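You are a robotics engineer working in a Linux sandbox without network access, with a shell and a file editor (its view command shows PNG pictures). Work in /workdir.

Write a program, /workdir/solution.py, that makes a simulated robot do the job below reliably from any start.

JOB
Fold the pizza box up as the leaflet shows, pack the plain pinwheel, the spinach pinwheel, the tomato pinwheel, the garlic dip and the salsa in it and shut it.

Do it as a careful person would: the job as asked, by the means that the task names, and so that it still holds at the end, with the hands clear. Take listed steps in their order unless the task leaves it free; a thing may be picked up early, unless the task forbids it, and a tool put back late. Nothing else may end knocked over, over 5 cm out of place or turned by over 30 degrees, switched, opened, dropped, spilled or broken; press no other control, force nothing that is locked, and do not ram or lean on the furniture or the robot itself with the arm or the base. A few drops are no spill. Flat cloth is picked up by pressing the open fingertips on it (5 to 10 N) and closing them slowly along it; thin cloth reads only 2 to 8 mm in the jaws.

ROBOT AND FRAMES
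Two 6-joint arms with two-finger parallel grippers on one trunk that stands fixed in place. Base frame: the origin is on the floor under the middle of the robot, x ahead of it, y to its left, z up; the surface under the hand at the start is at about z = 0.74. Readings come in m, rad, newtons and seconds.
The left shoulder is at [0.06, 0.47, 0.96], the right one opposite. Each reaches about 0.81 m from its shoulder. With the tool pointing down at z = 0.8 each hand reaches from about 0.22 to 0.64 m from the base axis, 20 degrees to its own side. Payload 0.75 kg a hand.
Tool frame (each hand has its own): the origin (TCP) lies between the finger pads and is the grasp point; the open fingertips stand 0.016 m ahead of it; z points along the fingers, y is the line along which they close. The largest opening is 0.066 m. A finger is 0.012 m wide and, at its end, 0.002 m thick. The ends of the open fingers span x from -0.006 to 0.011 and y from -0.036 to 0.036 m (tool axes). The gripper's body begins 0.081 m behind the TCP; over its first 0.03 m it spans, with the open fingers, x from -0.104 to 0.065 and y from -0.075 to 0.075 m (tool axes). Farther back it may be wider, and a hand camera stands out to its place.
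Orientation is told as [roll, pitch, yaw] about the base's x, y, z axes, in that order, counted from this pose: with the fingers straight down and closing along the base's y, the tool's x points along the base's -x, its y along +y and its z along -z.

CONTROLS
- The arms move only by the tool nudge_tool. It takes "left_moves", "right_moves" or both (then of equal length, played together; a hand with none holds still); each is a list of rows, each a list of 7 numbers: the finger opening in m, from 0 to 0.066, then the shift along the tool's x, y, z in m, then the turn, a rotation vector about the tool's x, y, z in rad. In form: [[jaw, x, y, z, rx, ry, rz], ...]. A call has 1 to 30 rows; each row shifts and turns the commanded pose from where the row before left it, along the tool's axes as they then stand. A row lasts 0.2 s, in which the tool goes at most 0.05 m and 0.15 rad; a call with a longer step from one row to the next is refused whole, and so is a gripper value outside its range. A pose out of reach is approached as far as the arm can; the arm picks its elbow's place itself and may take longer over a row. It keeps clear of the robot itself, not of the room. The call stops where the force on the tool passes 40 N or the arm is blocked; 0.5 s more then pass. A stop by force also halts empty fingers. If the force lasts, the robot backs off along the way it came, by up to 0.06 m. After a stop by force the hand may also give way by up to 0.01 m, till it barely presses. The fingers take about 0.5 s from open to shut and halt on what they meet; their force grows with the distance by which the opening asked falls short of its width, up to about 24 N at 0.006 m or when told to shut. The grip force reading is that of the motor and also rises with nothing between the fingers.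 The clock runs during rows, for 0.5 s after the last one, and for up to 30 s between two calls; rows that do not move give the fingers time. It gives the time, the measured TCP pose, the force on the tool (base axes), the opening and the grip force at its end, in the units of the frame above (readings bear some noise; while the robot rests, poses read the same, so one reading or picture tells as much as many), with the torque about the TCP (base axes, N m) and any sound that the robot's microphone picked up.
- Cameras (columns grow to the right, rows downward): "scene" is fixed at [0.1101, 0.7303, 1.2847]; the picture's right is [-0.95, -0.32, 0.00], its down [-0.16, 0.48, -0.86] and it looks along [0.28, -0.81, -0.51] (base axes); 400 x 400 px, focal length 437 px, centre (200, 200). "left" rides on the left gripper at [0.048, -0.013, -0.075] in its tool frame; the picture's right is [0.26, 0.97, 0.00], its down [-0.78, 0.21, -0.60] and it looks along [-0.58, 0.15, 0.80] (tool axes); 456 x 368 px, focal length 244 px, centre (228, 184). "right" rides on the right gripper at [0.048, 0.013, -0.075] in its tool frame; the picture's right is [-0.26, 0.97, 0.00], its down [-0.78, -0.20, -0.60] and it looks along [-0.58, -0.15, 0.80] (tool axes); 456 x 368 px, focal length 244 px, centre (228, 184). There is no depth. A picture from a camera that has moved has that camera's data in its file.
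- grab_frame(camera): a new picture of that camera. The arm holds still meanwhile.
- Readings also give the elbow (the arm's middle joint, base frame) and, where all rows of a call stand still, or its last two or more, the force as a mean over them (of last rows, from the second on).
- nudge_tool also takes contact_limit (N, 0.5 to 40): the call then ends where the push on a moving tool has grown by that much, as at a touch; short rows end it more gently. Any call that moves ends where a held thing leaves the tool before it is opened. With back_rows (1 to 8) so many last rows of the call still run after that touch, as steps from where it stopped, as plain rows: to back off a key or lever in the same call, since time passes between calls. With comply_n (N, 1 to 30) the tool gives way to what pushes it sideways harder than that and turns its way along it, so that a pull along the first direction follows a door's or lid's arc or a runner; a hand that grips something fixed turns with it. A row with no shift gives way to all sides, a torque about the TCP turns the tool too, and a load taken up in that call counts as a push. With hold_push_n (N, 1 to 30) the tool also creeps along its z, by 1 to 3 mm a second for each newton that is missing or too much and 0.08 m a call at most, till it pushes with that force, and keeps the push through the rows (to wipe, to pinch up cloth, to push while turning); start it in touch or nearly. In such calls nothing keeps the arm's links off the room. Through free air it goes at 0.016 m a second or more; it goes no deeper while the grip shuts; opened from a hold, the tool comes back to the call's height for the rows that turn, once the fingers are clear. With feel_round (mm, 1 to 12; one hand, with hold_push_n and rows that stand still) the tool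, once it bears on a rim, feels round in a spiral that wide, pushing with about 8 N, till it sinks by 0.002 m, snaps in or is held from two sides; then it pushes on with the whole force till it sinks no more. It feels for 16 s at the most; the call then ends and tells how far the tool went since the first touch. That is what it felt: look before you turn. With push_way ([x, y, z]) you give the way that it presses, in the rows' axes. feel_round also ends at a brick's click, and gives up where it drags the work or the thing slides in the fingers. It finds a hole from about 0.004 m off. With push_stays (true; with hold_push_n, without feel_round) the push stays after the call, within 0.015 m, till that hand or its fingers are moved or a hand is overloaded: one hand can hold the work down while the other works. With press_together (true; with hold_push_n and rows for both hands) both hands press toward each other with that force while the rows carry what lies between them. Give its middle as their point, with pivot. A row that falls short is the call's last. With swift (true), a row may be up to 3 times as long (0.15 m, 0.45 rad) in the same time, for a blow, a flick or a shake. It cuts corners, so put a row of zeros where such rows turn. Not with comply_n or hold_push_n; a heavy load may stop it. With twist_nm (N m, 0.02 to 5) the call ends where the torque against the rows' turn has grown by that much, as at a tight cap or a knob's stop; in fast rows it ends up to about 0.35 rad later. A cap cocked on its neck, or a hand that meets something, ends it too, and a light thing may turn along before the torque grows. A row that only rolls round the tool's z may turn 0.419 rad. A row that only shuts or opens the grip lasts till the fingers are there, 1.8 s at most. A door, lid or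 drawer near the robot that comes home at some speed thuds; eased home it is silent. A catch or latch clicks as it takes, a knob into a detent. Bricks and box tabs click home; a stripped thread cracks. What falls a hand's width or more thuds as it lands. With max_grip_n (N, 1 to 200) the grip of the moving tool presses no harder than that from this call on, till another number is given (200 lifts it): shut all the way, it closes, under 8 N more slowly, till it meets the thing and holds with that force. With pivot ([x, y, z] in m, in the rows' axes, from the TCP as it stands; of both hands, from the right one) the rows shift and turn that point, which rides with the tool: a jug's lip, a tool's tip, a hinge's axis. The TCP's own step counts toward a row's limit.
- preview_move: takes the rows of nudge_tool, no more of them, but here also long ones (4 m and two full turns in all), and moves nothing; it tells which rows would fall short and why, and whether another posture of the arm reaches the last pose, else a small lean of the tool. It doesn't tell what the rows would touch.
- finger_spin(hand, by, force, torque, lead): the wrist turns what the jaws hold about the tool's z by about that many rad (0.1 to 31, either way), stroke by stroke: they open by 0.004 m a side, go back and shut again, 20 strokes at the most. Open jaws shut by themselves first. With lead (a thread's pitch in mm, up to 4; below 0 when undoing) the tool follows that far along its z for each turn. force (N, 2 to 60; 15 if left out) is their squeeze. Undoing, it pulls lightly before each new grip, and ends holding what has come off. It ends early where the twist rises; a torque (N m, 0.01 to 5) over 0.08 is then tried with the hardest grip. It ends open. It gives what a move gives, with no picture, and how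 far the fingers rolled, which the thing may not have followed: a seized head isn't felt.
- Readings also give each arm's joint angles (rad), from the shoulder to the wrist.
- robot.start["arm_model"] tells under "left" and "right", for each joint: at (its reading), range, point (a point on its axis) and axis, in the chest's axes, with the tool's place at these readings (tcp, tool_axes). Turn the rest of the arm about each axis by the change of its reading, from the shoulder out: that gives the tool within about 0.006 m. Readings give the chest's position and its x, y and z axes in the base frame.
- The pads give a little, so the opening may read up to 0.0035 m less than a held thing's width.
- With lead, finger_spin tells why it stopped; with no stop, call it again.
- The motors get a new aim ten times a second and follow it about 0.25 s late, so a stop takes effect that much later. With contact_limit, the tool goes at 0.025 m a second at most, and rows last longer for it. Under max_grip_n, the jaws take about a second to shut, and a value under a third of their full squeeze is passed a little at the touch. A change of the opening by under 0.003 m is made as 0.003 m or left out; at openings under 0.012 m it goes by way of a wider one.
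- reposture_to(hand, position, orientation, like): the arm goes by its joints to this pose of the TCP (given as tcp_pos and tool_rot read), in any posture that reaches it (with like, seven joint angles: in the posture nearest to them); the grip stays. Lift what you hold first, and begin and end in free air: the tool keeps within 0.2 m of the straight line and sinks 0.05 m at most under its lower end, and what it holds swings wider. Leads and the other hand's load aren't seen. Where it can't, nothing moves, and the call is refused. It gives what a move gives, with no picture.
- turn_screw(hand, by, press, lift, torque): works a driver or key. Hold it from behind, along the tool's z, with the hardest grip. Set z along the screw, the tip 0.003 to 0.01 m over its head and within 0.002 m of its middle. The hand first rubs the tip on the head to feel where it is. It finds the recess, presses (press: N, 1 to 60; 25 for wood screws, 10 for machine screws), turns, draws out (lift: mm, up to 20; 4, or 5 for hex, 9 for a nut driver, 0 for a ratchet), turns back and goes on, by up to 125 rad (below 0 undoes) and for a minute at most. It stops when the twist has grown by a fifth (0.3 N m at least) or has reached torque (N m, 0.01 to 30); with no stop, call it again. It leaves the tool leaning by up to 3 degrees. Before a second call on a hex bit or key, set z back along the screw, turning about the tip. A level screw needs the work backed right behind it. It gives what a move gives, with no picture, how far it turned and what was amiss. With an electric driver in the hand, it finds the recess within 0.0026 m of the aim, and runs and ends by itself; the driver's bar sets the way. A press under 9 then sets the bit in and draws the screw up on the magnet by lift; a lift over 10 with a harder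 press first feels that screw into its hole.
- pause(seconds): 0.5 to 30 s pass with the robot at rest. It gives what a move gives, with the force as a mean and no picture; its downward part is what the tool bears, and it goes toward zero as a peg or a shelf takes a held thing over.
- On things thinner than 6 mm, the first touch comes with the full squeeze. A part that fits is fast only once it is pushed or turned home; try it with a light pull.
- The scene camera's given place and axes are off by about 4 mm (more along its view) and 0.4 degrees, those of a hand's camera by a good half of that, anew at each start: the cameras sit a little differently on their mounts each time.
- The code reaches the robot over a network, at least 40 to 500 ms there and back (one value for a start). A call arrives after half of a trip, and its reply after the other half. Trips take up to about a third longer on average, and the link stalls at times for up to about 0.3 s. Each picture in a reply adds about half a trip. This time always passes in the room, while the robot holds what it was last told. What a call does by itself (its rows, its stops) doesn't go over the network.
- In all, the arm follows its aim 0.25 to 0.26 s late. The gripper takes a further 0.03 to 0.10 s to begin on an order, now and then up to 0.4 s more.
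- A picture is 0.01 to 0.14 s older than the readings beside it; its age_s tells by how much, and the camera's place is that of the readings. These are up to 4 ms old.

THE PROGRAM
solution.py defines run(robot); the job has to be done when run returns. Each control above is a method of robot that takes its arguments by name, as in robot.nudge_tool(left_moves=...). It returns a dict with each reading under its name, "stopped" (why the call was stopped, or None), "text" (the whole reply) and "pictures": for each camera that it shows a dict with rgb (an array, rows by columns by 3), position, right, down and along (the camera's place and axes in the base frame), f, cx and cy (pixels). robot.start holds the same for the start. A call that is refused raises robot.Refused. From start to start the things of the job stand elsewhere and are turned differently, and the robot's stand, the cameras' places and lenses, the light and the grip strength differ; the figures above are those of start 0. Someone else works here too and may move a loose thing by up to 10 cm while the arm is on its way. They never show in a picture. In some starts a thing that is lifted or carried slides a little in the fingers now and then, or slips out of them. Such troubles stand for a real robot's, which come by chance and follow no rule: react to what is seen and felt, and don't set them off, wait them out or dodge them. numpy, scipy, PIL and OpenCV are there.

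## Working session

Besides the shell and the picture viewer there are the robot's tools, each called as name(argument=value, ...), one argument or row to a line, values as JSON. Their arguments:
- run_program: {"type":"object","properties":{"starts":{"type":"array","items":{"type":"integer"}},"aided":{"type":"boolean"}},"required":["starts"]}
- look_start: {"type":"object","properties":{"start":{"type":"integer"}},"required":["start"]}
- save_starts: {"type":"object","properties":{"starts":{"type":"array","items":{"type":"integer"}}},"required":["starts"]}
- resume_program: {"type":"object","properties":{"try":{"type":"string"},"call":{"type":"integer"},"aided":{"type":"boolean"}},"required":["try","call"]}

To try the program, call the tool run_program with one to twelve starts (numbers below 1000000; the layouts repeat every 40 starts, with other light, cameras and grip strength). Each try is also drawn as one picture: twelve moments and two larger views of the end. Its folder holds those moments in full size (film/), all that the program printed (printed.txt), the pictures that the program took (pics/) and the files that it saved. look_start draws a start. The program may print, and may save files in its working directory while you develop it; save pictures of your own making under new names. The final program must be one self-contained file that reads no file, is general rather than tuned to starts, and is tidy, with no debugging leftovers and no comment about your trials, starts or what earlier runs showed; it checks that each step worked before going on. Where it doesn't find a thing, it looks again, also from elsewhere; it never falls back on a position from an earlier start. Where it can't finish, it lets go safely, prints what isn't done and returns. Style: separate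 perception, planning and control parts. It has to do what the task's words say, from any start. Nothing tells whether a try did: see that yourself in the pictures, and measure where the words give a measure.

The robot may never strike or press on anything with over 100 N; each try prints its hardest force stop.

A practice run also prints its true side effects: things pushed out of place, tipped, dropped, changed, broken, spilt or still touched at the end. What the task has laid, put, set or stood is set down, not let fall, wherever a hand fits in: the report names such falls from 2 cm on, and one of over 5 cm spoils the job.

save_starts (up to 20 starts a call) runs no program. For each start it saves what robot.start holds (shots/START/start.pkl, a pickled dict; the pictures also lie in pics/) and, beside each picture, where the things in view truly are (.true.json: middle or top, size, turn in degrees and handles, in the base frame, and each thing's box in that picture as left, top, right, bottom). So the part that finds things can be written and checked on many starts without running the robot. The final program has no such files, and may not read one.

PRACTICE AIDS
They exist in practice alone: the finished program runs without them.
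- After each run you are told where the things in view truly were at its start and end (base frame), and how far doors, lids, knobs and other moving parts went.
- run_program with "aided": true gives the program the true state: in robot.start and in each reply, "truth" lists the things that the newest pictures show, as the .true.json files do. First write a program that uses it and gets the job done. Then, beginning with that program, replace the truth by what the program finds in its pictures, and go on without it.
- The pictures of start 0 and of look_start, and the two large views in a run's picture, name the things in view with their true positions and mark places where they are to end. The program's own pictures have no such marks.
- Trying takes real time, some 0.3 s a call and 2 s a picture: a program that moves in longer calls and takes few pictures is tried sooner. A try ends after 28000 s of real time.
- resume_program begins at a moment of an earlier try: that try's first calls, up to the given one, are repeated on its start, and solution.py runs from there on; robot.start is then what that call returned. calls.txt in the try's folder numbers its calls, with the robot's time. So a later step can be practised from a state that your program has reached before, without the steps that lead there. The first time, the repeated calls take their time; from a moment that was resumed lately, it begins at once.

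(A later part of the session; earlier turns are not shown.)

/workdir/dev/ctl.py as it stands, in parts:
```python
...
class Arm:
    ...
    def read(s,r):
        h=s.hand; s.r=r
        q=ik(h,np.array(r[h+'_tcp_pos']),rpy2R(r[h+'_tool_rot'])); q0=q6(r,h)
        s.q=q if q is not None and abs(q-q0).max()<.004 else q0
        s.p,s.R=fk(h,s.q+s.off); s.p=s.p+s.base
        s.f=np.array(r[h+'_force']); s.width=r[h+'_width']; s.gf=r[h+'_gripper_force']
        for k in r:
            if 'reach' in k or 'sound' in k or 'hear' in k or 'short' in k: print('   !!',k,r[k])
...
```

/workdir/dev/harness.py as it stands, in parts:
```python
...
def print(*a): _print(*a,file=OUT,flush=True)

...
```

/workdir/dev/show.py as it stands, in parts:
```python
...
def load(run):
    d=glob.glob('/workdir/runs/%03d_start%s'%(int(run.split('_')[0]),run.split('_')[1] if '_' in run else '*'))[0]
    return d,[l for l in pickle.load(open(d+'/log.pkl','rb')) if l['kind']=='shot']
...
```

```bash
cd /workdir; for s in 137 121 123 134; do echo "=== $s"; grep -v "^ *$" runs/075_start$s/out.txt | awk '/DONE c/{f=1} f' | cut -c1-260 | head -48; done | head -150
```

```text
=== 137
332 DONE c t=785 [393 -132 -0.6d] FW=89 WT=92 IW=88 FS=89 FFE=90 FBE=-2 NS=89 NFE=90 NBE=-3 
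333 == handling[(far back ear, 36, 4, 1, 102, None), bend] hold_down[left, (-30, 38, 1.3), 32, 90, 66.0] spare 14 t=787 [393 -132 -0.6d] FBE=-2 NBE=-3
351 == handling[(near back ear, 36, -4, 1, -102, None), bend] hold_down[left, (45, 22, 1.3), 39, 112, 66.0] spare 10 t=846 [395 -133 -0.5d] FBE=86 NBE=-3
379 DONE d t=919 [400 -139 3.4d] FBE=86 NBE=80 
380 == handling[(front wall, 27, 0, 1, 0, None), slide]  spare 14 t=921 [400 -139 3.4d] FBE=86 NBE=80
391 == handling[(front wall, 27, 0, -1, 0, None), tip]  spare 14 t=976 [379 -100 0.1d] FBE=86 NBE=80
401 == handling[(far wing, 22, -54, 1, -65, None), bend] hold_down[left, (0, 10, 1.3), 32, 100, 66.0] spare 14 t=1036 [378 -102 -0.8d] BW=25 L=2 FBE=86 NBE=82
418 == handling[(far wing, 24, 0, 1, 0, 84), wing_bend] hold_down[left, (0, 10, 1.3), 32, 100, 66.0] spare 14 t=1108 [378 -101 -0.6d] BW=24 L=2 FBE=86 FWi=63 NBE=81
    WING far wing 84/84.1/82.8 w1.9 | 139/138.8/137.2 w1.9 | 141/141.0/139.3 w1.9 | 143/143.1/141.3 w1.9 | 146/145.4/143.6 w1.9 | 148/147.0/145.1 w1.9 | 150/148.5/143.4 w2.2 | 152/149.9/141.0 w2.8 | 150/149.2/140.9 w2.8 | 150/149.4/140.6 w2.8 | g33 slopenan | 
446 == handling[(front wall, 27, 0, 1, 0, None), slide]  spare 14 t=1174 [378 -101 -0.2d] BW=22 L=3 FBE=86 FWi=83 NBE=80
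456 == handling[(near wing, 22, 54, 1, 78, None), bend] hold_down[left, (0, 10, 1.3), 32, 100, 66.0] spare 13 t=1231 [380 -100 4.9d] BW=12 L=2 FBE=86 FWi=83 NBE=80
472 == handling[(near wing, 24, 0, 1, 0, 84), wing_bend] hold_down[left, (0, 10, 1.3), 32, 100, 66.0] spare 14 t=1309 [379 -99 5.2d] BW=12 FBE=86 FWi=83 NBE=80 NWi=63
    WING near wing 84/84.0/82.8 w1.9 | 139/138.6/137.2 w1.9 | 141/141.1/139.6 w1.9 | 143/143.3/142.0 w1.9 | 146/145.4/144.1 w1.9 | 148/146.9/145.1 w1.9 | 150/147.9/144.0 w2.2 | 152/149.5/143.0 w2.5 | 150/148.2/142.9 w2.5 | 150/147.8/142.3 w2.5 | g33 slopenan |
498 == handling[(far wing, 24, 0, 1, 0, 84), wing_bend] hold_down[left, (0, 10, 1.3), 32, 100, 66.0] spare 14 t=1398 [382 -98 5.3d] BW=13 FBE=86 FWi=83 NBE=80 NWi=84
515 == handling[(flap, 20, 0, 1, 0, None), bend] hold_down[left, (0, 10, 1.3), 32, 100, 66.0] spare -1 t=1481 [381 -97 5.2d] BW=10 L=3 FBE=86 FWi=83 NBE=80 NWi=84
534 DONE e t=1566 [380 -94 4.4d] BW=10 FL=84 FBE=86 FWi=83 NBE=80 NWi=84 
535 == handling[(front wall, 27, 0, -1, 0, None), tip]  spare 14 t=1568 [380 -94 4.4d] BW=10 FL=84 FBE=86 FWi=83 NBE=80 NWi=84
548   #119 r diff m11 s9.5 z2 err -5 120 -13.5d FW=56+34~0 WT=52+34~1 IW=62+31~1 BW=26-13~10 L=2-4~8 FWi=83-3~2 NBE=80-4~6 NWi=84-3~2
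549   #120 r diff* m50 s8.2 z3 err 30 49 -18.1d FW=56+34~0 WT=52+34~1 IW=62+31~1 L=2-5~8 FWi=83-6~2 NBE=80-4~6 NWi=84-3~2
555 == handling[(front wall, 27, 0, 1, 0, None), slide]  spare 14 t=1632 [375 -216 16.1d] BW=29 L=3 FL=84 FBE=86 FWi=82 NBE=80 NWi=84
558   #124 r diff m63 s9.5 z0 err -6 -4 0.5d FW=52+38~0 WT=52+34~1 IW=62+31~1 L=3+3~2 FBE=86-4~7 FWi=82-8~1 NS=85+3~0 NFE=86+4~1 NBE=80-4~2 NWi=84-3~1
fold the back wall up: the box is not where it was; trying again
561 == handling[(front wall, 27, 0, 1, 0, None), slide]  spare 14 t=1652 [375 -216 16.0d] BW=29 L=3 FL=84 FBE=86 FWi=82 NBE=80 NWi=84
564   #126 r diff m63 s9.6 z0 err -6 -5 0.1d FW=52+38~0 WT=52+34~1 IW=62+31~1 L=3+3~1 FBE=86-4~7 FWi=82-6~1 NS=85+3~0 NFE=86+4~1 NBE=80-5~3 NWi=84-3~2
570   #127 r diff m98 s7.3 z1 err -8 23 -0.8d FW=52+38~0 WT=52+34~1 IW=62+31~1 L=2+3~1 FS=86+3~0 FFE=85+4~1 FBE=86-4~7 FWi=82-6~2 NS=85+3~0 NFE=86+4~1 NBE=80-4~4 NWi=84-3~2
571   #128 r diff* m258 s1.5 z0 err -6 -2 0.8d FW=52+38~0 WT=52+34~1 IW=62+31~1 L=2+3~1 FS=86+3~0 FFE=85+4~1 FBE=86-5~7 FWi=82-6~2 NS=85+3~0 NFE=86+4~1 NBE=80-4~4 NWi=84-3~2
573   #129 r diff* m202 s2.2 z0 err 1 38 -0.2d FW=52+38~0 WT=52+34~1 IW=62+31~1 L=2+3~1 FS=86+3~0 FFE=85+4~1 FBE=86-4~7 FWi=82-6~2 NS=85+3~0 NFE=86+4~1 NBE=80-4~4 NWi=84-3~2
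575   #130 r diff* m429 s1.6 z2 err -3 38 -0.5d FW=26+64~0 WT=42+44~1 IW=50+44~1 BW=28-8~2 L=2+3~1 FFE=85+4~1 FBE=86-4~7 NS=85+3~0 NFE=82+8~1 NBE=80-4~4 NWi=84-3~2
579 == lid_push[False, 0, 0] hold_down[left, (0, 10, 1.3), 32, 100, 66.0] spare 14 t=1694 [378 -130 -0.2d] BW=28 L=2 FL=84 FBE=86 FWi=82 NBE=80 NWi=84
586   #134 r uncl m61 s0.0 z1 err -2 -2 -0.5d FW=26+64~0 WT=42+44~1 IW=50+44~1 FFE=85+4~1 FBE=86-3~1 FWi=82-5~1 NS=85+3~0 NFE=82+8~1 NBE=80-4~4 NWi=84-3~2
595   #136 r uncl m28 s0.3 z0 err -7 -3 0.5d FW=26+64~0 WT=42+44~1 IW=50+44~1 BW=28+12~4 FS=85+3~0 FFE=85+4~1 FBE=87-4~2 FWi=82-5~2 NS=81+6~0 NFE=82+8~1 NBE=80-5~4
598   #137 r diff m737 s1.5 z2 err -4 -1 -0.4d FW=26+64~0 WT=42+44~1 IW=50+44~1 BW=28+12~4 FL=84-3~2 FS=85+3~0 FFE=85+4~1 FBE=87-4~2 FWi=82-6~2 NS=81+6~0 NFE=82+8~1 NBE=80-4~4
599   #138 r diff* m753 s1.6 z2 err -3 -1 -0.4d FW=26+64~0 WT=42+44~1 IW=50+44~1 BW=28+12~4 FS=85+3~0 FFE=85+4~1 FBE=87-4~2 FWi=82-7~2 NS=81+6~0 NFE=82+8~1 NBE=80-4~4
602   #139 r diff* m536 s1.7 z1 err 0 -1 -1.3d FW=26+64~0 WT=42+44~1 IW=50+44~1 FL=84-3~2 FS=85+3~0 FFE=85+4~1 FBE=87-3~2 FWi=82-4~2 NS=81+6~0 NFE=82+8~1 NBE=80-5~4 NWi=84-3~2
604   #140 r diff* m191 s2.0 z0 err -11 -3 -0.3d FW=26+64~0 WT=42+44~1 IW=50+44~1 FL=84-3~2 FS=85+3~0 FFE=85+4~1 FBE=87-4~2 FWi=82-7~2 NS=81+6~0 NFE=82+8~1 NBE=80-5~4
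606   #141 r diff* m188 s1.8 z0 err 1 41 -0.3d FW=26+64~0 WT=42+44~1 IW=50+44~1 FL=84-3~2 FS=85+3~0 FFE=85+4~1 FBE=87-4~2 FWi=82-5~2 NS=81+6~0 NFE=82+8~1 NBE=80-5~4
612 == hold_down[(0, 98, 52), 0, -90, 66.0]  spare 14 t=1795 [378 -130 -0.1d] BW=40 L=8 FL=84 FBE=87 FWi=82 NBE=80 NWi=84
617   #145 r diff m222 s5.6 z1 err -2 -0 -2.3d FW=26+64~0 WT=42+44~1 IW=50+44~1 FL=84-3~1 FS=85+3~0 FFE=85+4~1 FBE=87-4~2 FWi=82-5~1 NS=81+6~0 NFE=82+8~1 NBE=80-5~4
618 DONE f t=1812 [378 -130 -0.1d] BW=40 L=8 FL=84 FBE=87 FWi=82 NBE=80 NWi=84 
619 == handling[(front wall, 27, 0, 1, 0, None), slide]  spare 14 t=1814 [378 -130 -0.1d] BW=40 L=8 FL=84 FBE=87 FWi=82 NBE=80 NWi=84
621   #147 r diff m126 s4.6 z0 err -7 -2 -5.3d FW=26+64~0 WT=42+44~1 IW=50+44~1 FL=84-3~2 FS=85+3~0 FFE=85+4~1 FBE=87-4~3 FWi=82-4~2 NS=81+6~0 NFE=82+8~1 NBE=80-5~4
622   #148 r diff* m320 s2.7 z0 err -10 37 -0.4d FW=26+64~0 WT=42+44~1 IW=50+44~1 FL=84-3~2 FS=85+3~0 FFE=85+4~1 FBE=87-4~3 FWi=82-4~2 NS=81+7~0 NFE=82+8~1 NBE=80-5~4
626   #150 r diff m282 s2.3 z0 err -9 36 -0.4d FW=26+64~0 WT=42+44~1 IW=50+44~1 FL=84-3~2 FS=85+3~0 FFE=85+4~1 FBE=87-4~3 FWi=82-4~2 NS=81+7~0 NFE=82+8~1 NBE=80-5~4 NWi=84+4~1
627   #151 r diff* m277 s2.3 z0 err -9 37 -0.5d FW=26+64~0 WT=42+44~1 IW=50+44~1 FL=84-3~2 FS=85+3~0 FFE=85+4~1 FBE=87-4~3 FWi=82-4~2 NS=81+7~0 NFE=82+8~1 NBE=80-5~4 NWi=84+4~1
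631   #153 r diff m92 s6.7 z1 err -10 3 0.5d FW=26+64~0 WT=42+44~1 IW=50+44~1 FL=84-3~1 FS=85+3~0 FFE=85+4~1 FBE=87-5~3 FWi=82-6~2 NS=81+6~0 NFE=82+8~1 NBE=80-5~4 NWi=84+4~1
make room for packing: the fingers missed the card; trying again
637   #154 r diff m37 s11.8 z0 err -0 28 0.0d FW=26+64~0 WT=42+44~1 IW=50+44~1 FL=84-3~2 FS=85+3~0 FFE=85+4~1 FBE=87-4~3 FWi=82-6~3 NS=81+6~0 NFE=82+8~1 NBE=80-5~5 NWi=84+4~2
638   #155 r diff* m150 s4.9 z0 err -2 0 -1.6d FW=26+64~0 WT=42+44~1 IW=50+44~1 FL=84-3~2 FS=85+3~0 FFE=85+4~1 FWi=82-6~3 NS=81+6~0 NFE=82+8~1 NBE=80-5~5 NWi=84+4~2
=== 121
316 DONE c t=778 [384 -152 0.2d] FW=89 WT=91 IW=88 FS=89 FFE=90 FBE=-2 NS=89 NFE=90 NBE=-3 
317 == handling[(front wall, 27, 0, 1, 0, None), slide]  spare 14 t=780 [384 -152 0.2d] FBE=-2 NBE=-3
325 == handling[(far back ear, 36, 4, 1, 102, None), bend] hold_down[left, (-30, 38, 1.3), 32, 90, 66.0] spare 14 t=798 [374 -101 -0.0d] FBE=-2 NBE=-3
344 == handling[(near back ear, 36, -4, 1, -102, None), bend] hold_down[left, (40, 36, 1.3), 37, 98, 66.0] spare 13 t=861 [374 -102 -0.0d] FBE=85 NBE=-3
370 DONE d t=927 [371 -101 1.4d] FBE=85 NBE=84 
371 == handling[(front wall, 27, 0, -1, 0, None), tip]  spare 14 t=929 [371 -101 1.4d] FBE=85 NBE=84
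383 == handling[(far wing, 22, -54, 1, -65, None), bend] hold_down[left, (0, 10, 1.3), 32, 100, 66.0] spare 14 t=977 [371 -103 1.2d] BW=27 FBE=86 NBE=85
403 == handling[(far wing, 24, 0, 1, 0, 84), wing_bend] hold_down[left, (0, 10, 1.3), 32, 100, 66.0] spare 14 t=1035 [371 -103 0.9d] BW=27 FBE=86 FWi=63 NBE=85
    WING far wing 84/84.0/82.9 w2.0 | 139/138.7/137.0 w2.0 | 141/141.0/139.2 w2.0 | 143/143.0/141.4 w2.0 | 146/145.3/143.7 w2.0 | 148/147.2/145.4 w2.0 | 150/148.5/144.3 w2.2 | 152/150.0/142.2 w2.5 | 150/149.3/142.0 w2.5 | 150/149.4/141.7 w2.5 | g34 slopenan | 
431 == handling[(near wing, 22, 54, 1, 78, None), bend] hold_down[left, (0, 10, 1.3), 32, 100, 66.0] spare -10 t=1102 [371 -104 1.8d] BW=14 FBE=86 FWi=83 NBE=85
fold the near wing up: there is no room for the hands; trying again
433 == handling[(near wing, 22, 54, 1, 78, None), bend] hold_down[left, (0, 10, 1.3), 32, 100, 66.0] spare -10 t=1136 [371 -104 1.8d] BW=14 FBE=86 FWi=83 NBE=85
fold the near wing up: there is no room for the hands; trying again
435 == handling[(near wing, 22, 54, 1, 78, None), bend] hold_down[left, (0, 10, 1.3), 32, 100, 66.0] spare -10 t=1168 [371 -104 1.8d] BW=14 FBE=86 FWi=83 NBE=85
fold the near wing up: there is no room for the hands; trying again
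437 == handling[(near wing, 22, 54, 1, 78, None), bend] hold_down[left, (0, 10, 1.3), 32, 100, 66.0] spare -10 t=1201 [371 -104 1.7d] BW=14 FBE=86 FWi=83 NBE=85
fold the near wing up: there is no room for the hands; trying again
439 == handling[(near wing, 22, 54, 1, 78, None), bend] hold_down[left, (0, 10, 1.3), 32, 100, 66.0] spare -10 t=1233 [371 -104 1.8d] BW=14 FBE=86 FWi=83 NBE=85
fold the near wing up: there is no room for the hands; trying again
441 == handling[(near wing, 22, 54, 1, 78, None), bend] hold_down[left, (0, 10, 1.3), 32, 100, 66.0] spare -10 t=1266 [371 -104 1.7d] BW=14 FBE=86 FWi=83 NBE=85
fold the near wing up: there is no room for the hands; trying again
443 == handling[(near wing, 22, 54, 1, 78, None), bend] hold_down[left, (0, 10, 1.3), 32, 100, 66.0] spare -10 t=1300 [371 -104 1.8d] BW=14 FBE=86 FWi=83 NBE=85
fold the near wing up: there is no room for the hands; trying again
445 == handling[(near wing, 22, 54, 1, 78, None), bend] hold_down[left, (0, 10, 1.3), 32, 100, 66.0] spare -10 t=1332 [371 -104 1.6d] BW=14 FBE=86 FWi=83 NBE=85
fold the near wing up: there is no room for the hands; trying again
447 == handling[(near wing, 22, 54, 1, 78, None), bend] hold_down[left, (0, 10, 1.3), 32, 100, 66.0] spare -10 t=1365 [371 -104 1.6d] BW=14 FBE=86 FWi=83 NBE=85
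fold the near wing up: there is no room for the hands; trying again
449 == handling[(near wing, 22, 54, 1, 78, None), bend] hold_down[left, (0, 10, 1.3), 32, 100, 66.0] spare -10 t=1397 [371 -104 1.6d] BW=14 FBE=86 FWi=83 NBE=85
fold the near wing up: there is no room for the hands; trying again
451 == handling[(near wing, 22, 54, 1, 78, None), bend] hold_down[left, (0, 10, 1.3), 32, 100, 66.0] spare -10 t=1430 [371 -104 1.6d] BW=14 FBE=86 FWi=83 NBE=85
fold the near wing up: there is no room for the hands; trying again
453 == handling[(near wing, 22, 54, 1, 78, None), bend] hold_down[left, (0, 10, 1.3), 32, 100, 66.0] spare -11 t=1461 [371 -104 1.6d] BW=14 FBE=86 FWi=83 NBE=85
fold the near wing up: there is no room for the hands; trying again
TROUBLE Trouble('could not fold the near wing up')
=== 123
356 DONE c t=876 [375 -151 0.1d] FW=89 WT=89 IW=90 FS=89 FFE=90 FBE=-2 NS=89 NFE=90 NBE=-3 
357 == handling[(far back ear, 36, 4, 1, 102, None), bend] hold_down[left, (-30, 38, 1.3), 32, 90, 66.0] spare 14 t=877 [375 -151 0.1d] FBE=-2 NBE=-3
377 == handling[(near back ear, 36, -4, 1, -102, None), bend] hold_down[left, (45, 22, 1.3), 39, 112, 66.0] spare 10 t=942 [375 -150 0.2d] FBE=85 NBE=-3
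401 DONE d t=1006 [382 -155 4.8d] FBE=85 NBE=82 
402 == handling[(front wall, 27, 0, 1, 0, None), slide]  spare 14 t=1008 [382 -155 4.8d] FBE=85 NBE=82
413 == handling[(front wall, 27, 0, -1, 0, None), tip]  spare 14 t=1043 [371 -101 -0.5d] FBE=85 NBE=82
423 == handling[(far wing, 22, -54, 1, -65, None), bend] hold_down[left, (0, 10, 1.3), 32, 100, 66.0] spare 14 t=1081 [370 -100 -0.2d] BW=26 FBE=85 NBE=82
443 == handling[(far wing, 24, 0, 1, 0, 84), wing_bend] hold_down[left, (0, 10, 1.3), 32, 100, 66.0] spare 14 t=1137 [370 -99 -0.5d] BW=26 FBE=85 FWi=63 NBE=82
    WING far wing 84/83.9/82.9 w1.9 | 139/138.8/137.4 w1.9 | 141/141.0/139.5 w1.9 | 143/143.1/141.6 w1.9 | 146/145.3/143.8 w1.9 | 148/146.7/144.5 w1.9 | 150/148.3/143.6 w1.9 | 152/149.7/141.2 w2.7 | 150/149.1/141.1 w2.7 | 150/149.2/140.9 w2.7 | g33 slopenan | 
472 == handling[(front wall, 27, 0, 1, 0, None), slide]  spare 14 t=1203 [371 -100 -0.1d] BW=16 FBE=85 FWi=83 NBE=82
482 == handling[(near wing, 22, 54, 1, 78, None), bend] hold_down[left, (0, 10, 1.3), 32, 100, 66.0] spare 14 t=1259 [372 -97 4.5d] BW=15 FBE=85 FWi=83 NBE=82
   STOP 491 stopped in row 6 (right hand): the force on the tool passed its limit at 40 N (the readings are from after the stop); th
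fold the near wing up: the right hand was stopped; trying again
500 == handling[(near wing, 22, 54, 1, 78, None), bend] hold_down[left, (0, 10, 1.3), 32, 100, 66.0] spare -8 t=1338 [372 -96 4.4d] BW=15 FBE=85 FWi=83 NBE=82
fold the near wing up: there is no room for the hands; trying again
502 == handling[(near wing, 22, 54, 1, 78, None), bend] hold_down[left, (0, 10, 1.3), 32, 100, 66.0] spare -7 t=1371 [372 -96 4.3d] BW=15 FBE=85 FWi=83 NBE=82
fold the near wing up: there is no room for the hands; trying again
504 == handling[(near wing, 22, 54, 1, 78, None), bend] hold_down[left, (0, 10, 1.3), 32, 100, 66.0] spare -6 t=1404 [372 -96 4.3d] BW=15 FBE=85 FWi=83 NBE=82
fold the near wing up: there is no room for the hands; trying again
506 == handling[(near wing, 22, 54, 1, 78, None), bend] hold_down[left, (0, 10, 1.3), 32, 100, 66.0] spare -6 t=1440 [372 -96 4.4d] BW=15 FBE=85 FWi=83 NBE=82
fold the near wing up: there is no room for the hands; trying again
508 == handling[(near wing, 22, 54, 1, 78, None), bend] hold_down[left, (0, 10, 1.3), 32, 100, 66.0] spare -6 t=1472 [372 -96 4.3d] BW=15 FBE=85 FWi=83 NBE=82
fold the near wing up: there is no room for the hands; trying again
510 == handling[(near wing, 22, 54, 1, 78, None), bend] hold_down[left, (0, 10, 1.3), 32, 100, 66.0] spare -7 t=1506 [372 -96 4.4d] BW=15 FBE=85 FWi=83 NBE=82
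fold the near wing up: there is no room for the hands; trying again
512 == handling[(near wing, 22, 54, 1, 78, None), bend] hold_down[left, (0, 10, 1.3), 32, 100, 66.0] spare -7 t=1540 [372 -96 4.4d] BW=15 FBE=85 FWi=83 NBE=82
fold the near wing up: there is no room for the hands; trying again
514 == handling[(near wing, 22, 54, 1, 78, None), bend] hold_down[left, (0, 10, 1.3), 32, 100, 66.0] spare -7 t=1573 [372 -96 4.4d] BW=15 FBE=85 FWi=83 NBE=82
fold the near wing up: there is no room for the hands; trying again
516 == handling[(near wing, 22, 54, 1, 78, None), bend] hold_down[left, (0, 10, 1.3), 32, 100, 66.0] spare -7 t=1606 [372 -96 4.4d] BW=15 FBE=85 FWi=83 NBE=82
fold the near wing up: there is no room for the hands; trying again
518 == handling[(near wing, 22, 54, 1, 78, None), bend] hold_down[left, (0, 10, 1.3), 32, 100, 66.0] spare -7 t=1640 [372 -96 4.3d] BW=15 FBE=85 FWi=83 NBE=82
fold the near wing up: there is no room for the hands; trying again
TROUBLE Trouble('could not fold the near wing up')
=== 134
331 DONE c t=827 [382 -155 -0.3d] FW=89 WT=90 IW=90 FS=89 FFE=90 FBE=-2 NS=89 NFE=90 NBE=-3 
332 == handling[(far back ear, 36, 4, 1, 102, None), bend] hold_down[left, (-30, 38, 1.3), 32, 90, 66.0] spare 14 t=828 [382 -155 -0.3d] FBE=-2 NBE=-3
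350 == handling[(front wall, 27, 0, 1, 0, None), slide]  spare 14 t=890 [382 -155 0.0d] FBE=85 NBE=-3
361 == handling[(near back ear, 36, -4, 1, -102, None), bend] hold_down[left, (40, 36, 1.3), 37, 98, 66.0] spare 11 t=926 [374 -99 -0.2d] FBE=85 NBE=-3
384 DONE d t=995 [374 -97 0.4d] FBE=85 NBE=84 
385 == handling[(front wall, 27, 0, -1, 0, None), tip]  spare 14 t=997 [374 -97 0.4d] FBE=85 NBE=84
399 == handling[(far wing, 22, -54, -1, -65, None), bend] hold_down[left, (0, 10, 1.3), 32, 100, 66.0] spare 14 t=1077 [372 -96 -0.2d] BW=27 FBE=86 NBE=84
419 == handling[(far wing, 24, 0, 1, 0, 84), wing_bend] hold_down[left, (0, 10, 1.3), 32, 100, 66.0] spare 14 t=1160 [372 -96 -0.4d] BW=27 FBE=86 FWi=63 NBE=84
    WING far wing 84/84.1/82.9 w1.8 | 139/138.3/136.8 w2.0 | 141/140.7/139.2 w2.0 | 143/143.0/141.5 w2.0 | 146/145.3/143.8 w2.0 | 148/147.0/145.1 w2.0 | 150/148.6/143.6 w2.2 | 152/150.1/140.5 w3.0 | 150/149.2/140.1 w3.0 | 150/149.3/140.0 w3.2 | g30 slopenan | 
446 == handling[(far wing, 24, 0, 1, 0, 84), wing_bend] hold_down[left, (0, 10, 1.3), 32, 100, 66.0] spare 14 t=1252 [374 -98 0.1d] BW=15 FBE=86 FWi=83 NBE=84
    WING far wing 84/84.4/83.5 w1.8 | 139/139.0/137.7 w1.8 | 141/141.2/139.9 w1.8 | 143/143.4/142.1 w1.8 | 146/145.6/144.2 w1.8 | 148/147.3/145.3 w1.8 | 150/148.8/143.8 w2.2 | 148/147.5/143.5 w2.2 | 148/147.5/143.4 w2.2 | g30 slopenan | 97/97.3/96.7 w1.8 => 84
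470 == handling[(front wall, 27, 0, -1, 0, None), tip]  spare 14 t=1346 [373 -97 0.4d] BW=15 FBE=86 FWi=85 NBE=84
483 == handling[(near wing, 22, 54, 1, 90, None), bend] hold_down[left, (0, 10, 1.3), 32, 100, 66.0] spare 12 t=1424 [375 -98 -0.4d] BW=27 FBE=86 FWi=85 NBE=84
500 == handling[(near wing, 24, 0, 1, 0, 84), wing_bend] hold_down[left, (0, 10, 1.3), 32, 100, 66.0] spare 14 t=1505 [374 -97 -1.0d] BW=27 L=-3 FL=-8 FBE=86 FWi=85 NBE=84 NWi=62
    WING near wing 84/83.7/82.8 w1.8 | 139/138.2/136.0 w2.0 | 141/140.4/138.3 w2.0 | 143/142.7/140.5 w2.0 | 146/144.7/142.5 w2.0 | 148/147.3/145.1 w2.0 | 150/148.4/144.6 w2.2 | 152/149.7/142.3 w2.8 | 150/148.7/143.4 w2.6 | 150/148.6/143.8 w2.4 | g30 slopenan |
527 == handling[(far wing, 24, 0, 1, 0, 84), wing_bend] hold_down[left, (0, 10, 1.3), 32, 100, 66.0] spare 14 t=1574 [374 -98 -2.0d] BW=29 FL=-8 FBE=86 FWi=85 NBE=84 NWi=85
548 == handling[(front wall, 27, 55, 1, 0, None), slide]  spare 14 t=1668 [373 -99 -2.1d] BW=25 FL=-8 FBE=86 FWi=85 NBE=84 NWi=85
553   #119 r uncl m49 s1.1 z1 err -2 -4 0.1d FL=-8-3~2
562 == handling[(flap, 20, 0, 1, 0, None), bend] hold_down[left, (0, 20, 1.3), 38, 115, 66.0] spare -0 t=1727 [379 -80 -5.5d] BW=25 FL=-8 FBE=86 FWi=85 NBE=84 NWi=85
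569   #123 r uncl m23 s0.9 z0 err -1 -1 0.1d WT=91-5~1 FWi=85-3~1 NWi=85-3~1
fold the flap up: the fingers missed the card; trying again
579 == handling[(flap, 20, 0, 1, 0, None), bend] hold_down[left, (-30, 38, 1.3), 32, 90, 66.0] spare 14 t=1803 [381 -81 -5.5d] BW=26 FL=-7 FBE=86 FWi=85 NBE=84 NWi=85
597 == handling[(flap, 20, 0, 1, 0, None), bend] hold_down[left, (-30, 38, 1.3), 32, 90, 66.0] spare 14 t=1859 [382 -82 -5.1d] BW=27 FL=83 FBE=86 FWi=85 NBE=84 NWi=85
603   #131 r uncl m56 s0.5 z1 err -2 -3 0.1d WT=93-7~1 IW=86+8~1 L=-1-3~1 FL=83-14~1 FBE=86+3~4 FWi=85-5~1 NWi=85-3~1
613 DONE e t=1905 [381 -83 -5.4d] BW=24 FL=83 FBE=86 FWi=85 NBE=84 NWi=85 
614 == lid_push[False, 30, 0] hold_down[left, (0, 10, 1.3), 32, 100, 66.0] spare 14 t=1907 [381 -83 -5.4d] BW=24 FL=83 FBE=86 FWi=85 NBE=84 NWi=85
630 == hold_down[(0, 98, 52), 15, -90, 66.0]  spare 14 t=1961 [381 -83 -5.5d] BW=24 L=9 FL=83 FBE=86 FWi=85 NBE=86 NWi=85
638 DONE f t=1984 [381 -83 -5.2d] BW=39 L=9 FL=83 FBE=87 FWi=85 NBE=86 NWi=85 
646 == ferry plain pinwheel t=2002
648   #143 l uncl m0 s0.0 z0 err -1 -3 -0.1d WT=93-7~1 IW=86+8~1 BW=39+3~2 FL=83-3~2 FWi=85-4~2 NWi=85-3~2
```

```bash
cd /workdir && cat > dev/wings3.py <<'EOF'
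import sys,glob,re
for d in sorted(glob.glob(f'/workdir/runs/{sys.argv[1]}_start*')):
    lines=open(d+'/out.txt').read().split('\n')
    for k,l in enumerate(lines):
        if 'WING' not in l: continue
        st=re.findall(r'(\d+)/([\d.]+)/([\d.na]+) w([\d.]+)',l); pre=[x for x in lines[:k] if ' == ' in x][-1]; post=[x for x in lines[k:] if ' == ' in x or 'DONE' in x][0]
        bw=lambda x:(re.search(r'BW=(\d+)',x) or [0,0])[1]
        print(d[-3:],l.split()[1][0],re.search(r'wing, \d+, (-?\d+), (-?\d+), (-?\d+)',pre).groups()[2].rjust(3),' '.join('%s/%s'%(p[1:],t[1:])+('(%s)'%w if float(w)>2.05 else '') for c,p,t,w in st[1:-1][2:]),re.search(r'g\d+',l)[0] if re.search(r'g\d+',l) else '',l[l.rindex('=>'):],'BW',bw(pre),bw(post))
EOF
python3 dev/wings3.py 075
```

```text
121 f   0 43.0/41.4 45.3/43.7 47.2/45.4 48.5/44.3(2.2) 50.0/42.2(2.5) 49.3/42.0(2.5) 49.4/41.7(2.5) g34 => 83.4 BW 27 14
123 f   0 43.1/41.6 45.3/43.8 46.7/44.5 48.3/43.6 49.7/41.2(2.7) 49.1/41.1(2.7) 49.2/40.9(2.7) g33 => 83.2 BW 26 16
124 f   0 43.6/42.2 45.6/44.5 46.8/43.5(2.2) 48.2/40.4(2.9) 47.4/40.2(2.9) 47.4/40.0(2.9) g25 => 82.1 BW 27 26
124 n   0 42.9/40.8(2.2) 44.7/42.5(2.2) 47.0/45.0(2.2) 48.3/42.1(2.9) 47.1/44.2(2.2) 47.0/44.7(2.2) g25 => 86.3 BW 26 24
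124 f -10 43.1/41.2 45.4/43.4 47.7/45.2 49.8/45.2 52.0/45.2(2.2) 52.1/45.3 g25 => 86.9 BW 42 42
124 n  10 42.8/41.4 45.1/43.7 47.1/44.4 49.4/44.4(2.2) 51.4/44.4(2.2) 51.6/44.7(2.2) g24 => 86.4 BW 39 39
126 f   0 43.6/42.9 45.0/44.0 46.2/42.8(2.1) 47.8/39.3(2.9) 47.1/39.2(2.9) 47.0/39.2(2.9) g30 => 82.3 BW 25 25
126 n   0 43.3/42.0 45.4/44.1 46.7/44.6(2.1) 47.8/42.8(2.6) 47.0/44.3(2.1) 46.8/44.8 g30 => 86.4 BW 18 18
126 f -10 42.9/41.4 45.2/43.4 47.3/45.1 49.5/45.1 51.8/45.1 52.1/45.3 g30 => 86.9 BW 41 41
126 n  10 43.5/42.2 45.6/44.3 47.4/44.4 49.6/44.4 51.5/44.4 51.8/44.6 g30 => 86.4 BW 41 41
127 f   0 43.5/42.4 45.7/44.7 47.1/44.7 48.5/43.4(2.2) 50.0/40.8(2.6) 49.2/40.7(2.6) 49.3/40.4(2.6) g33 => 83.0 BW 27 13
127 n   0 43.2/41.9 45.3/44.0 46.9/45.2 47.8/43.8(2.2) 49.0/42.7(2.6) 48.2/42.6(2.6) 48.0/42.3(2.6) g33 => 84.0 BW 27 27
128 f   0 42.8/41.1 45.0/43.4 47.3/45.6 48.5/44.4(2.1) 50.2/41.8(2.7) 49.4/41.6(2.7) 49.5/41.5(2.9) g33 => 83.1 BW 27 18
128 n   0 43.2/41.9 45.5/44.2 47.1/45.4 48.0/44.1(2.3) 49.4/42.2(2.9) 48.4/42.2(2.9) 48.4/42.2(2.7) g33 => 83.6 BW 27 27
130 f   0 43.1/41.9 45.1/44.0 46.8/45.1 48.1/43.6(2.2) 49.7/40.1(3.0) 48.9/39.9(3.0) 49.1/39.6(3.0) g29 => 83.6 BW 25 6
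130 n   0 42.6/40.6 45.0/42.9 47.0/44.7(2.2) 47.9/43.0(2.4) 47.0/43.3(2.2) 46.9/44.2(2.2) g28 => 85.9 BW 24 25
131 f   0 42.8/41.7(2.2) 44.7/43.6(2.2) 46.7/45.5(2.2) 48.3/44.3(2.4) 49.9/41.5(3.0) 48.5/41.4(3.0) 48.5/41.1(3.0) g20 => 83.1 BW 26 18
131 n   0 43.2/41.1(2.2) 45.3/43.2(2.2) 47.1/43.7(2.4) 48.3/40.6(3.5) 47.0/43.4(2.4) 46.9/44.5(2.2) g21 => 86.2 BW 19 19
134 f   0 43.0/41.5 45.3/43.8 47.0/45.1 48.6/43.6(2.2) 50.1/40.5(3.0) 49.2/40.1(3.0) 49.3/40.0(3.2) g30 => 83.1 BW 27 15
134 f   0 43.4/42.1 45.6/44.2 47.3/45.3 48.8/43.8(2.2) 47.5/43.5(2.2) 47.5/43.4(2.2) g30 => 84.9 BW 15 15
134 n   0 42.7/40.5 44.7/42.5 47.3/45.1 48.4/44.6(2.2) 49.7/42.3(2.8) 48.7/43.4(2.6) 48.6/43.8(2.4) g30 => 85.0 BW 27 29
135 f   0 43.0/41.5 45.4/43.9 47.0/45.0 48.4/43.7(2.2) 50.0/40.8(2.9) 49.1/40.5(2.9) 49.2/40.3(2.9) g30 => 82.9 BW 24 12
135 n   0 42.5/40.7(2.2) 44.8/43.1(2.2) 47.2/45.4 48.0/44.1(2.6) 47.1/45.0(2.2) 47.1/45.3 g30 => 86.7 BW 29 29
137 f   0 43.1/41.3 45.4/43.6 47.0/45.1 48.5/43.4(2.2) 49.9/41.0(2.8) 49.2/40.9(2.8) 49.4/40.6(2.8) g33 => 82.6 BW 24 22
137 n   0 43.3/42.0 45.4/44.1 46.9/45.1 47.9/44.0(2.2) 49.5/43.0(2.5) 48.2/42.9(2.5) 47.8/42.3(2.5) g33 => 84.1 BW 12 13
139 f   0 43.1/42.5 45.2/44.4 46.4/44.1 47.6/42.8(2.2) 48.9/40.4(2.6) 48.1/40.3(2.6) 48.2/40.0(2.6) g32 => 83.3 BW 28 27
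139 n   0 42.6/40.6 45.1/43.1 46.9/44.9 48.4/44.7(2.2) 49.5/43.8(2.6) 48.5/43.7(2.6) 48.5/43.7(2.2) g33 => 85.1 BW 27 26
```

```bash
cd /workdir && grep -n "trying again\|TROUBLE\|passed its limit" runs/075_start*/out.txt | grep -v "start121\|start123\|start137" | cut -c10-170; echo; awk '/DONE f/{f=1} f' runs/075_start134/out.txt | grep -v uncl | cut -c1-200 | head -40
```

```text
start127/out.txt:53:fold the near wing up: there is no room for the hands; trying again
start127/out.txt:55:fold the near wing up: there is no room for the hands; trying again
start127/out.txt:57:fold the near wing up: there is no room for the hands; trying again
start127/out.txt:59:fold the near wing up: there is no room for the hands; trying again
start130/out.txt:14:fold the near side up: the fingers missed the card; trying again
start130/out.txt:18:   STOP 164 stopped in row 6 (right hand): the force on the tool passed its limit at 40 N (the readings are from after the stop); th
start130/out.txt:19:fold the near side up: the right hand was stopped; trying again
start130/out.txt:31:   STOP 284 stopped in row 1 (left hand): the force on the tool passed its limit at 40 N (the readings are from after the stop); the
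start130/out.txt:32:roll the front wall over: the left hand was stopped; trying again
start134/out.txt:55:fold the flap up: the fingers missed the card; trying again
start134/out.txt:71:pack the five things: the tomato pinwheel is not in the fingers; trying again
start134/out.txt:92:pack the five things: the tomato pinwheel is not to be seen; trying again
start134/out.txt:103:pack the five things: the tomato pinwheel does not keep its place; trying again
start134/out.txt:116:pack the five things: the tomato pinwheel does not keep its place; trying again
start134/out.txt:127:pack the five things: the tomato pinwheel does not keep its place; trying again
start134/out.txt:136:pack the five things: the tomato pinwheel does not keep its place; trying again
start134/out.txt:137:TROUBLE Enough()
start135/out.txt:27:   STOP 271 stopped in row 1 (left hand): the force on the tool passed its limit at 40 N (the readings are from after the stop); the
start135/out.txt:28:roll the front wall over: the left hand was stopped; trying again
start135/out.txt:51:turn the near back ear in: the fingers missed the card; trying again
start139/out.txt:47:fold the near wing up: there is no room for the hands; trying again

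638 DONE f t=1984 [381 -83 -5.2d] BW=39 L=9 FL=83 FBE=87 FWi=85 NBE=86 NWi=85 
646 == ferry plain pinwheel t=2002
     pl[-42 -43 13] sp(435 219 14) to(355 190 14) ga(504 156 14) sa(420 126 14)
661 == ferry spinach pinwheel t=2033
     pl[-42 -43 13] sp[-5 5 13] to(355 190 14) ga(504 156 14) sa(420 126 14)
675 == ferry tomato pinwheel t=2061
   STOP 685 stopped in row 12 (left hand): the held thing left the tool; the commanded pose is now the measured one
     pl[-42 -43 13] sp[-5 5 13] to(443 64 25) tilt90 ga(504 157 14) sa(420 126 14)
pack the five things: the tomato pinwheel is not in the fingers; trying again
704   #158 l diff m151 s2.0 z0 err -3 -3 -0.2d WT=93-7~1 IW=86+8~1 FL=83-3~1 FWi=85-5~1 NWi=85-4~1
722 == ferry tomato pinwheel t=2145
724   #168 l diff m424 s1.9 z0 err -3 -1 -0.3d WT=93-7~1 IW=86+8~1 FL=83-3~1 FWi=85-5~1 NWi=85-4~1
726   #169 l diff m168 s2.9 z0 err -2 -4 -0.3d WT=93-7~1 IW=86+8~1 FL=83-3~1 FWi=85-5~1 NWi=85-4~1
742   #177 l diff m301 s2.6 z0 err -3 -1 -0.4d WT=93-7~1 IW=86+8~1 BW=39+3~1 FL=83-3~1 FWi=85-5~1 NWi=85-4~1
744   #178 l diff m73 s5.4 z0 err -2 -3 -0.6d WT=93-7~1 IW=86+8~1 FL=83-3~1 FWi=85-5~1 NWi=85-4~1
746   #179 l diff m72 s5.2 z0 err -2 -4 -0.4d WT=93-7~1 IW=86+8~1 FL=83-3~1 FWi=85-5~1 NWi=85-4~1
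     pl[-42 -43 13] sp[-5 5 13] to(443 64 25) tilt90 ga(504 157 14) sa(420 126 14)
pack the five things: the tomato pinwheel is not to be seen; trying again
779 == ferry tomato pinwheel t=2243
787   #200 l diff m69 s4.7 z0 err -2 -5 -0.4d WT=93-7~1 IW=86+8~1 FL=83-3~1 FWi=85-5~0 NWi=85-4~1
793   #203 l diff m445 s1.7 z0 err -2 -3 -0.4d WT=93-7~1 IW=86+8~1 FL=83-4~1 FWi=85-5~0 NWi=85-4~1
799   #206 l diff m443 s1.7 z0 err -3 -2 -0.2d WT=93-7~1 IW=86+8~1 FL=83-4~1 FWi=85-6~0 NWi=85-3~1
817   #215 l diff m458 s1.7 z0 err -2 -1 -0.2d WT=93-7~1 IW=86+8~1 FL=83-4~1 FWi=85-6~0 NWi=85-4~0
821   #217 l diff m450 s1.7 z0 err -3 -2 -0.4d WT=93-7~1 IW=86+8~1 FL=83-3~1 FWi=85-6~0 NWi=85-4~0
     pl[-42 -43 13] sp[-5 5 13] to(443 64 25) tilt90 ga(504 157 14) sa(420 126 14)
pack the five things: the tomato pinwheel does not keep its place; trying again
834 == ferry tomato pinwheel t=2349
837   #225 l diff m447 s1.6 z1 err -2 -3 -0.4d WT=93-7~1 IW=86+8~1 FL=83-3~1 FWi=85-6~0 NWi=85-4~0
839   #226 l diff m200 s2.3 z0 err -0 -5 -0.2d WT=93-7~1 IW=86+8~1 FL=83-3~1 FWi=85-5~0 NWi=85-4~0
843   #228 l diff m455 s1.6 z1 err -3 -2 -0.4d WT=93-7~1 IW=86+8~1 FL=83-4~1 FWi=85-5~0 NWi=85-4~0
861   #237 l diff m478 s1.7 z1 err -3 -1 -0.4d WT=93-7~1 IW=86+8~1 FL=83-3~1 FWi=85-6~0 NWi=85-4~0
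863   #238 l diff m180 s1.8 z0 err -1 -5 -0.3d WT=93-7~1 IW=86+8~1 FWi=85-5~0 NWi=85-4~0
865   #239 l diff m480 s1.7 z0 err -3 -3 -0.3d WT=93-7~1 IW=86+8~1 FL=83-3~1 FWi=85-5~0 NWi=85-4~0
871   #242 l diff m456 s1.6 z0 err -2 -3 -0.4d WT=93-7~1 IW=86+8~1 FL=83-4~1 FWi=85-6~0 NWi=85-4~0
     pl[-42 -43 13] sp[-5 5 13] to(443 64 25) tilt90 ga(504 157 14) sa(420 126 14)
pack the five things: the tomato pinwheel does not keep its place; trying again
884 == ferry tomato pinwheel t=2450
886   #250 l diff m465 s1.6 z0 err -2 -2 -0.3d WT=93-7~1 IW=86+8~1 FL=83-3~1 FWi=85-6~0 NWi=85-4~0
888   #251 l diff m134 s2.0 z0 err -2 -5 -0.4d WT=93-7~1 IW=86+8~1 FWi=85-5~0 NWi=85-4~0
890   #252 l diff m481 s1.6 z0 err -1 -3 -0.5d WT=93-7~1 IW=86+8~1 FL=83-3~1 FWi=85-6~0 NWi=85-4~0
```

```bash
cd /workdir && cat > dev/wt.py <<'EOF'
import sys,glob,re,pickle,numpy as np
for run in sys.argv[1:]:
  for d in sorted(glob.glob(f'/workdir/runs/{run}_start*')):
    try: L=pickle.load(open(d+'/log.pkl','rb')); lines=open(d+'/out.txt').read().split('\n')
    except Exception as e: continue
    k=[i for i,l in enumerate(lines) if 'DONE c' in l]
    if not k: continue
    acts=[l for l in lines[k[0]:] if ' == ' in l or 'DONE' in l]; o=[]
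    sh=[l for l in L if l['kind']=='shot' and 'angles' in l]
    g=max(l.get('g',0) for l in L if l['kind']=='move')
    for a,b in zip(acts,acts[1:]):
        n0=int(a.split()[0]); n1=int(b.split()[0])
        if 'front wall' in a or 'hold_down[(0, 98' in a:
            before=[l for l in sh if l['n']<=n1][-1]; tag='P' if 'hold_down[(0, 98' in a else 'T' if 'tip]' in a else 'c'
            w=[l['w'] for l in L if l['kind']=='move' and l['hand']=='right' and n0<l['n']<=n1 and 'w' in l and l['w']<12]
            o.append('%s%s'%(tag,'(%s)'%','.join('%.1f'%x for x in (w[0],w[-1])) if w else ''))
        else:
            m=[l['angles']['wall top'] for l in sh if n0<l['n']<=n1]
            if m and (not o or o[-1]!='%.0f'%m[-1]) and m[-1]>0: o.append('%.0f'%m[-1])
    print(d.split('/')[-1][9:].ljust(4),'g%.0f'%g,' '.join(o))
EOF
python3 dev/wt.py 075 069
```

```text
121  g34 c(8.4,8.4) 90 T(8.4,8.4) 82
123  g34 89 c(8.4,8.4) T(8.4,8.4) 85 c(8.4,8.4) 85
124  g26 90 91 c(8.6,8.6) T(8.5,8.5) T(8.5,8.5) 87 P 90
126  g31 c(8.5,8.5) 89 90 T(8.5,8.5) 87 T(8.3,8.3) 85 P 90 c(8.5,8.5) 89 c(8.5,8.5) 88
127  g34 c(8.3,8.3) 89 T(8.3,8.3) 84 c(8.3,8.3) 84 T(8.3,8.3) 81 P 90
128  g34 91 c(8.5,8.5) T(8.5,8.5) 86 T(8.5,8.5) 84 P 89
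130  g29 91 90 c(8.4,8.4) T(8.4,8.4) c(8.4,8.4) T(8.4,8.4) 74 T(8.4,8.4) 73 P 91 90
131  g22 92 c(8.6,8.6) T(8.6,8.6) 90 T(8.6,8.6) 89 P 90
134  g31 90 c(8.4,8.4) 89 T(8.4,8.4) 86 T(8.4,8.4) 84 c(8.4,8.4) 93 P 93
135  g31 c(8.6,8.6) 89 T(8.6,8.3) c(8.3,8.3) 77 T(8.3,8.3) 73 P 90 89
137  g34 92 89 c(8.4,8.4) T(8.4,8.4) 73 c(8.4,8.4) 73 74 T(8.4,8.1) c c(1.9,1.9) 42 P c(0.0,0.0) c c(0.0,0.0) c
139  g34 c(8.5,8.5) 90 91 T(8.5,8.5) 83 T(8.5,8.5) 79 P 92
17   g0 80 85 c T 83 P 91
57   g0 80 87 c T c 55 T T c c 44 c c c c c c
80   g0 c 80 90 T 88 P 91
81   g0 83 86 c T 82 86 P 93
82   g0 c 80 81 T 80 P 91
85   g0 80 85 c T 79 P 91
87   g0 c 80 91 T 88 91 94 P 94
89   g0 88 c T 78 P 91
93   g0 80 86 c T 84 P 91
95   g0 c 80 85 c T 84 P 90
96   g0 80 89 c T 87 P 93
98   g0 80 82 T 81 82 P 92
```

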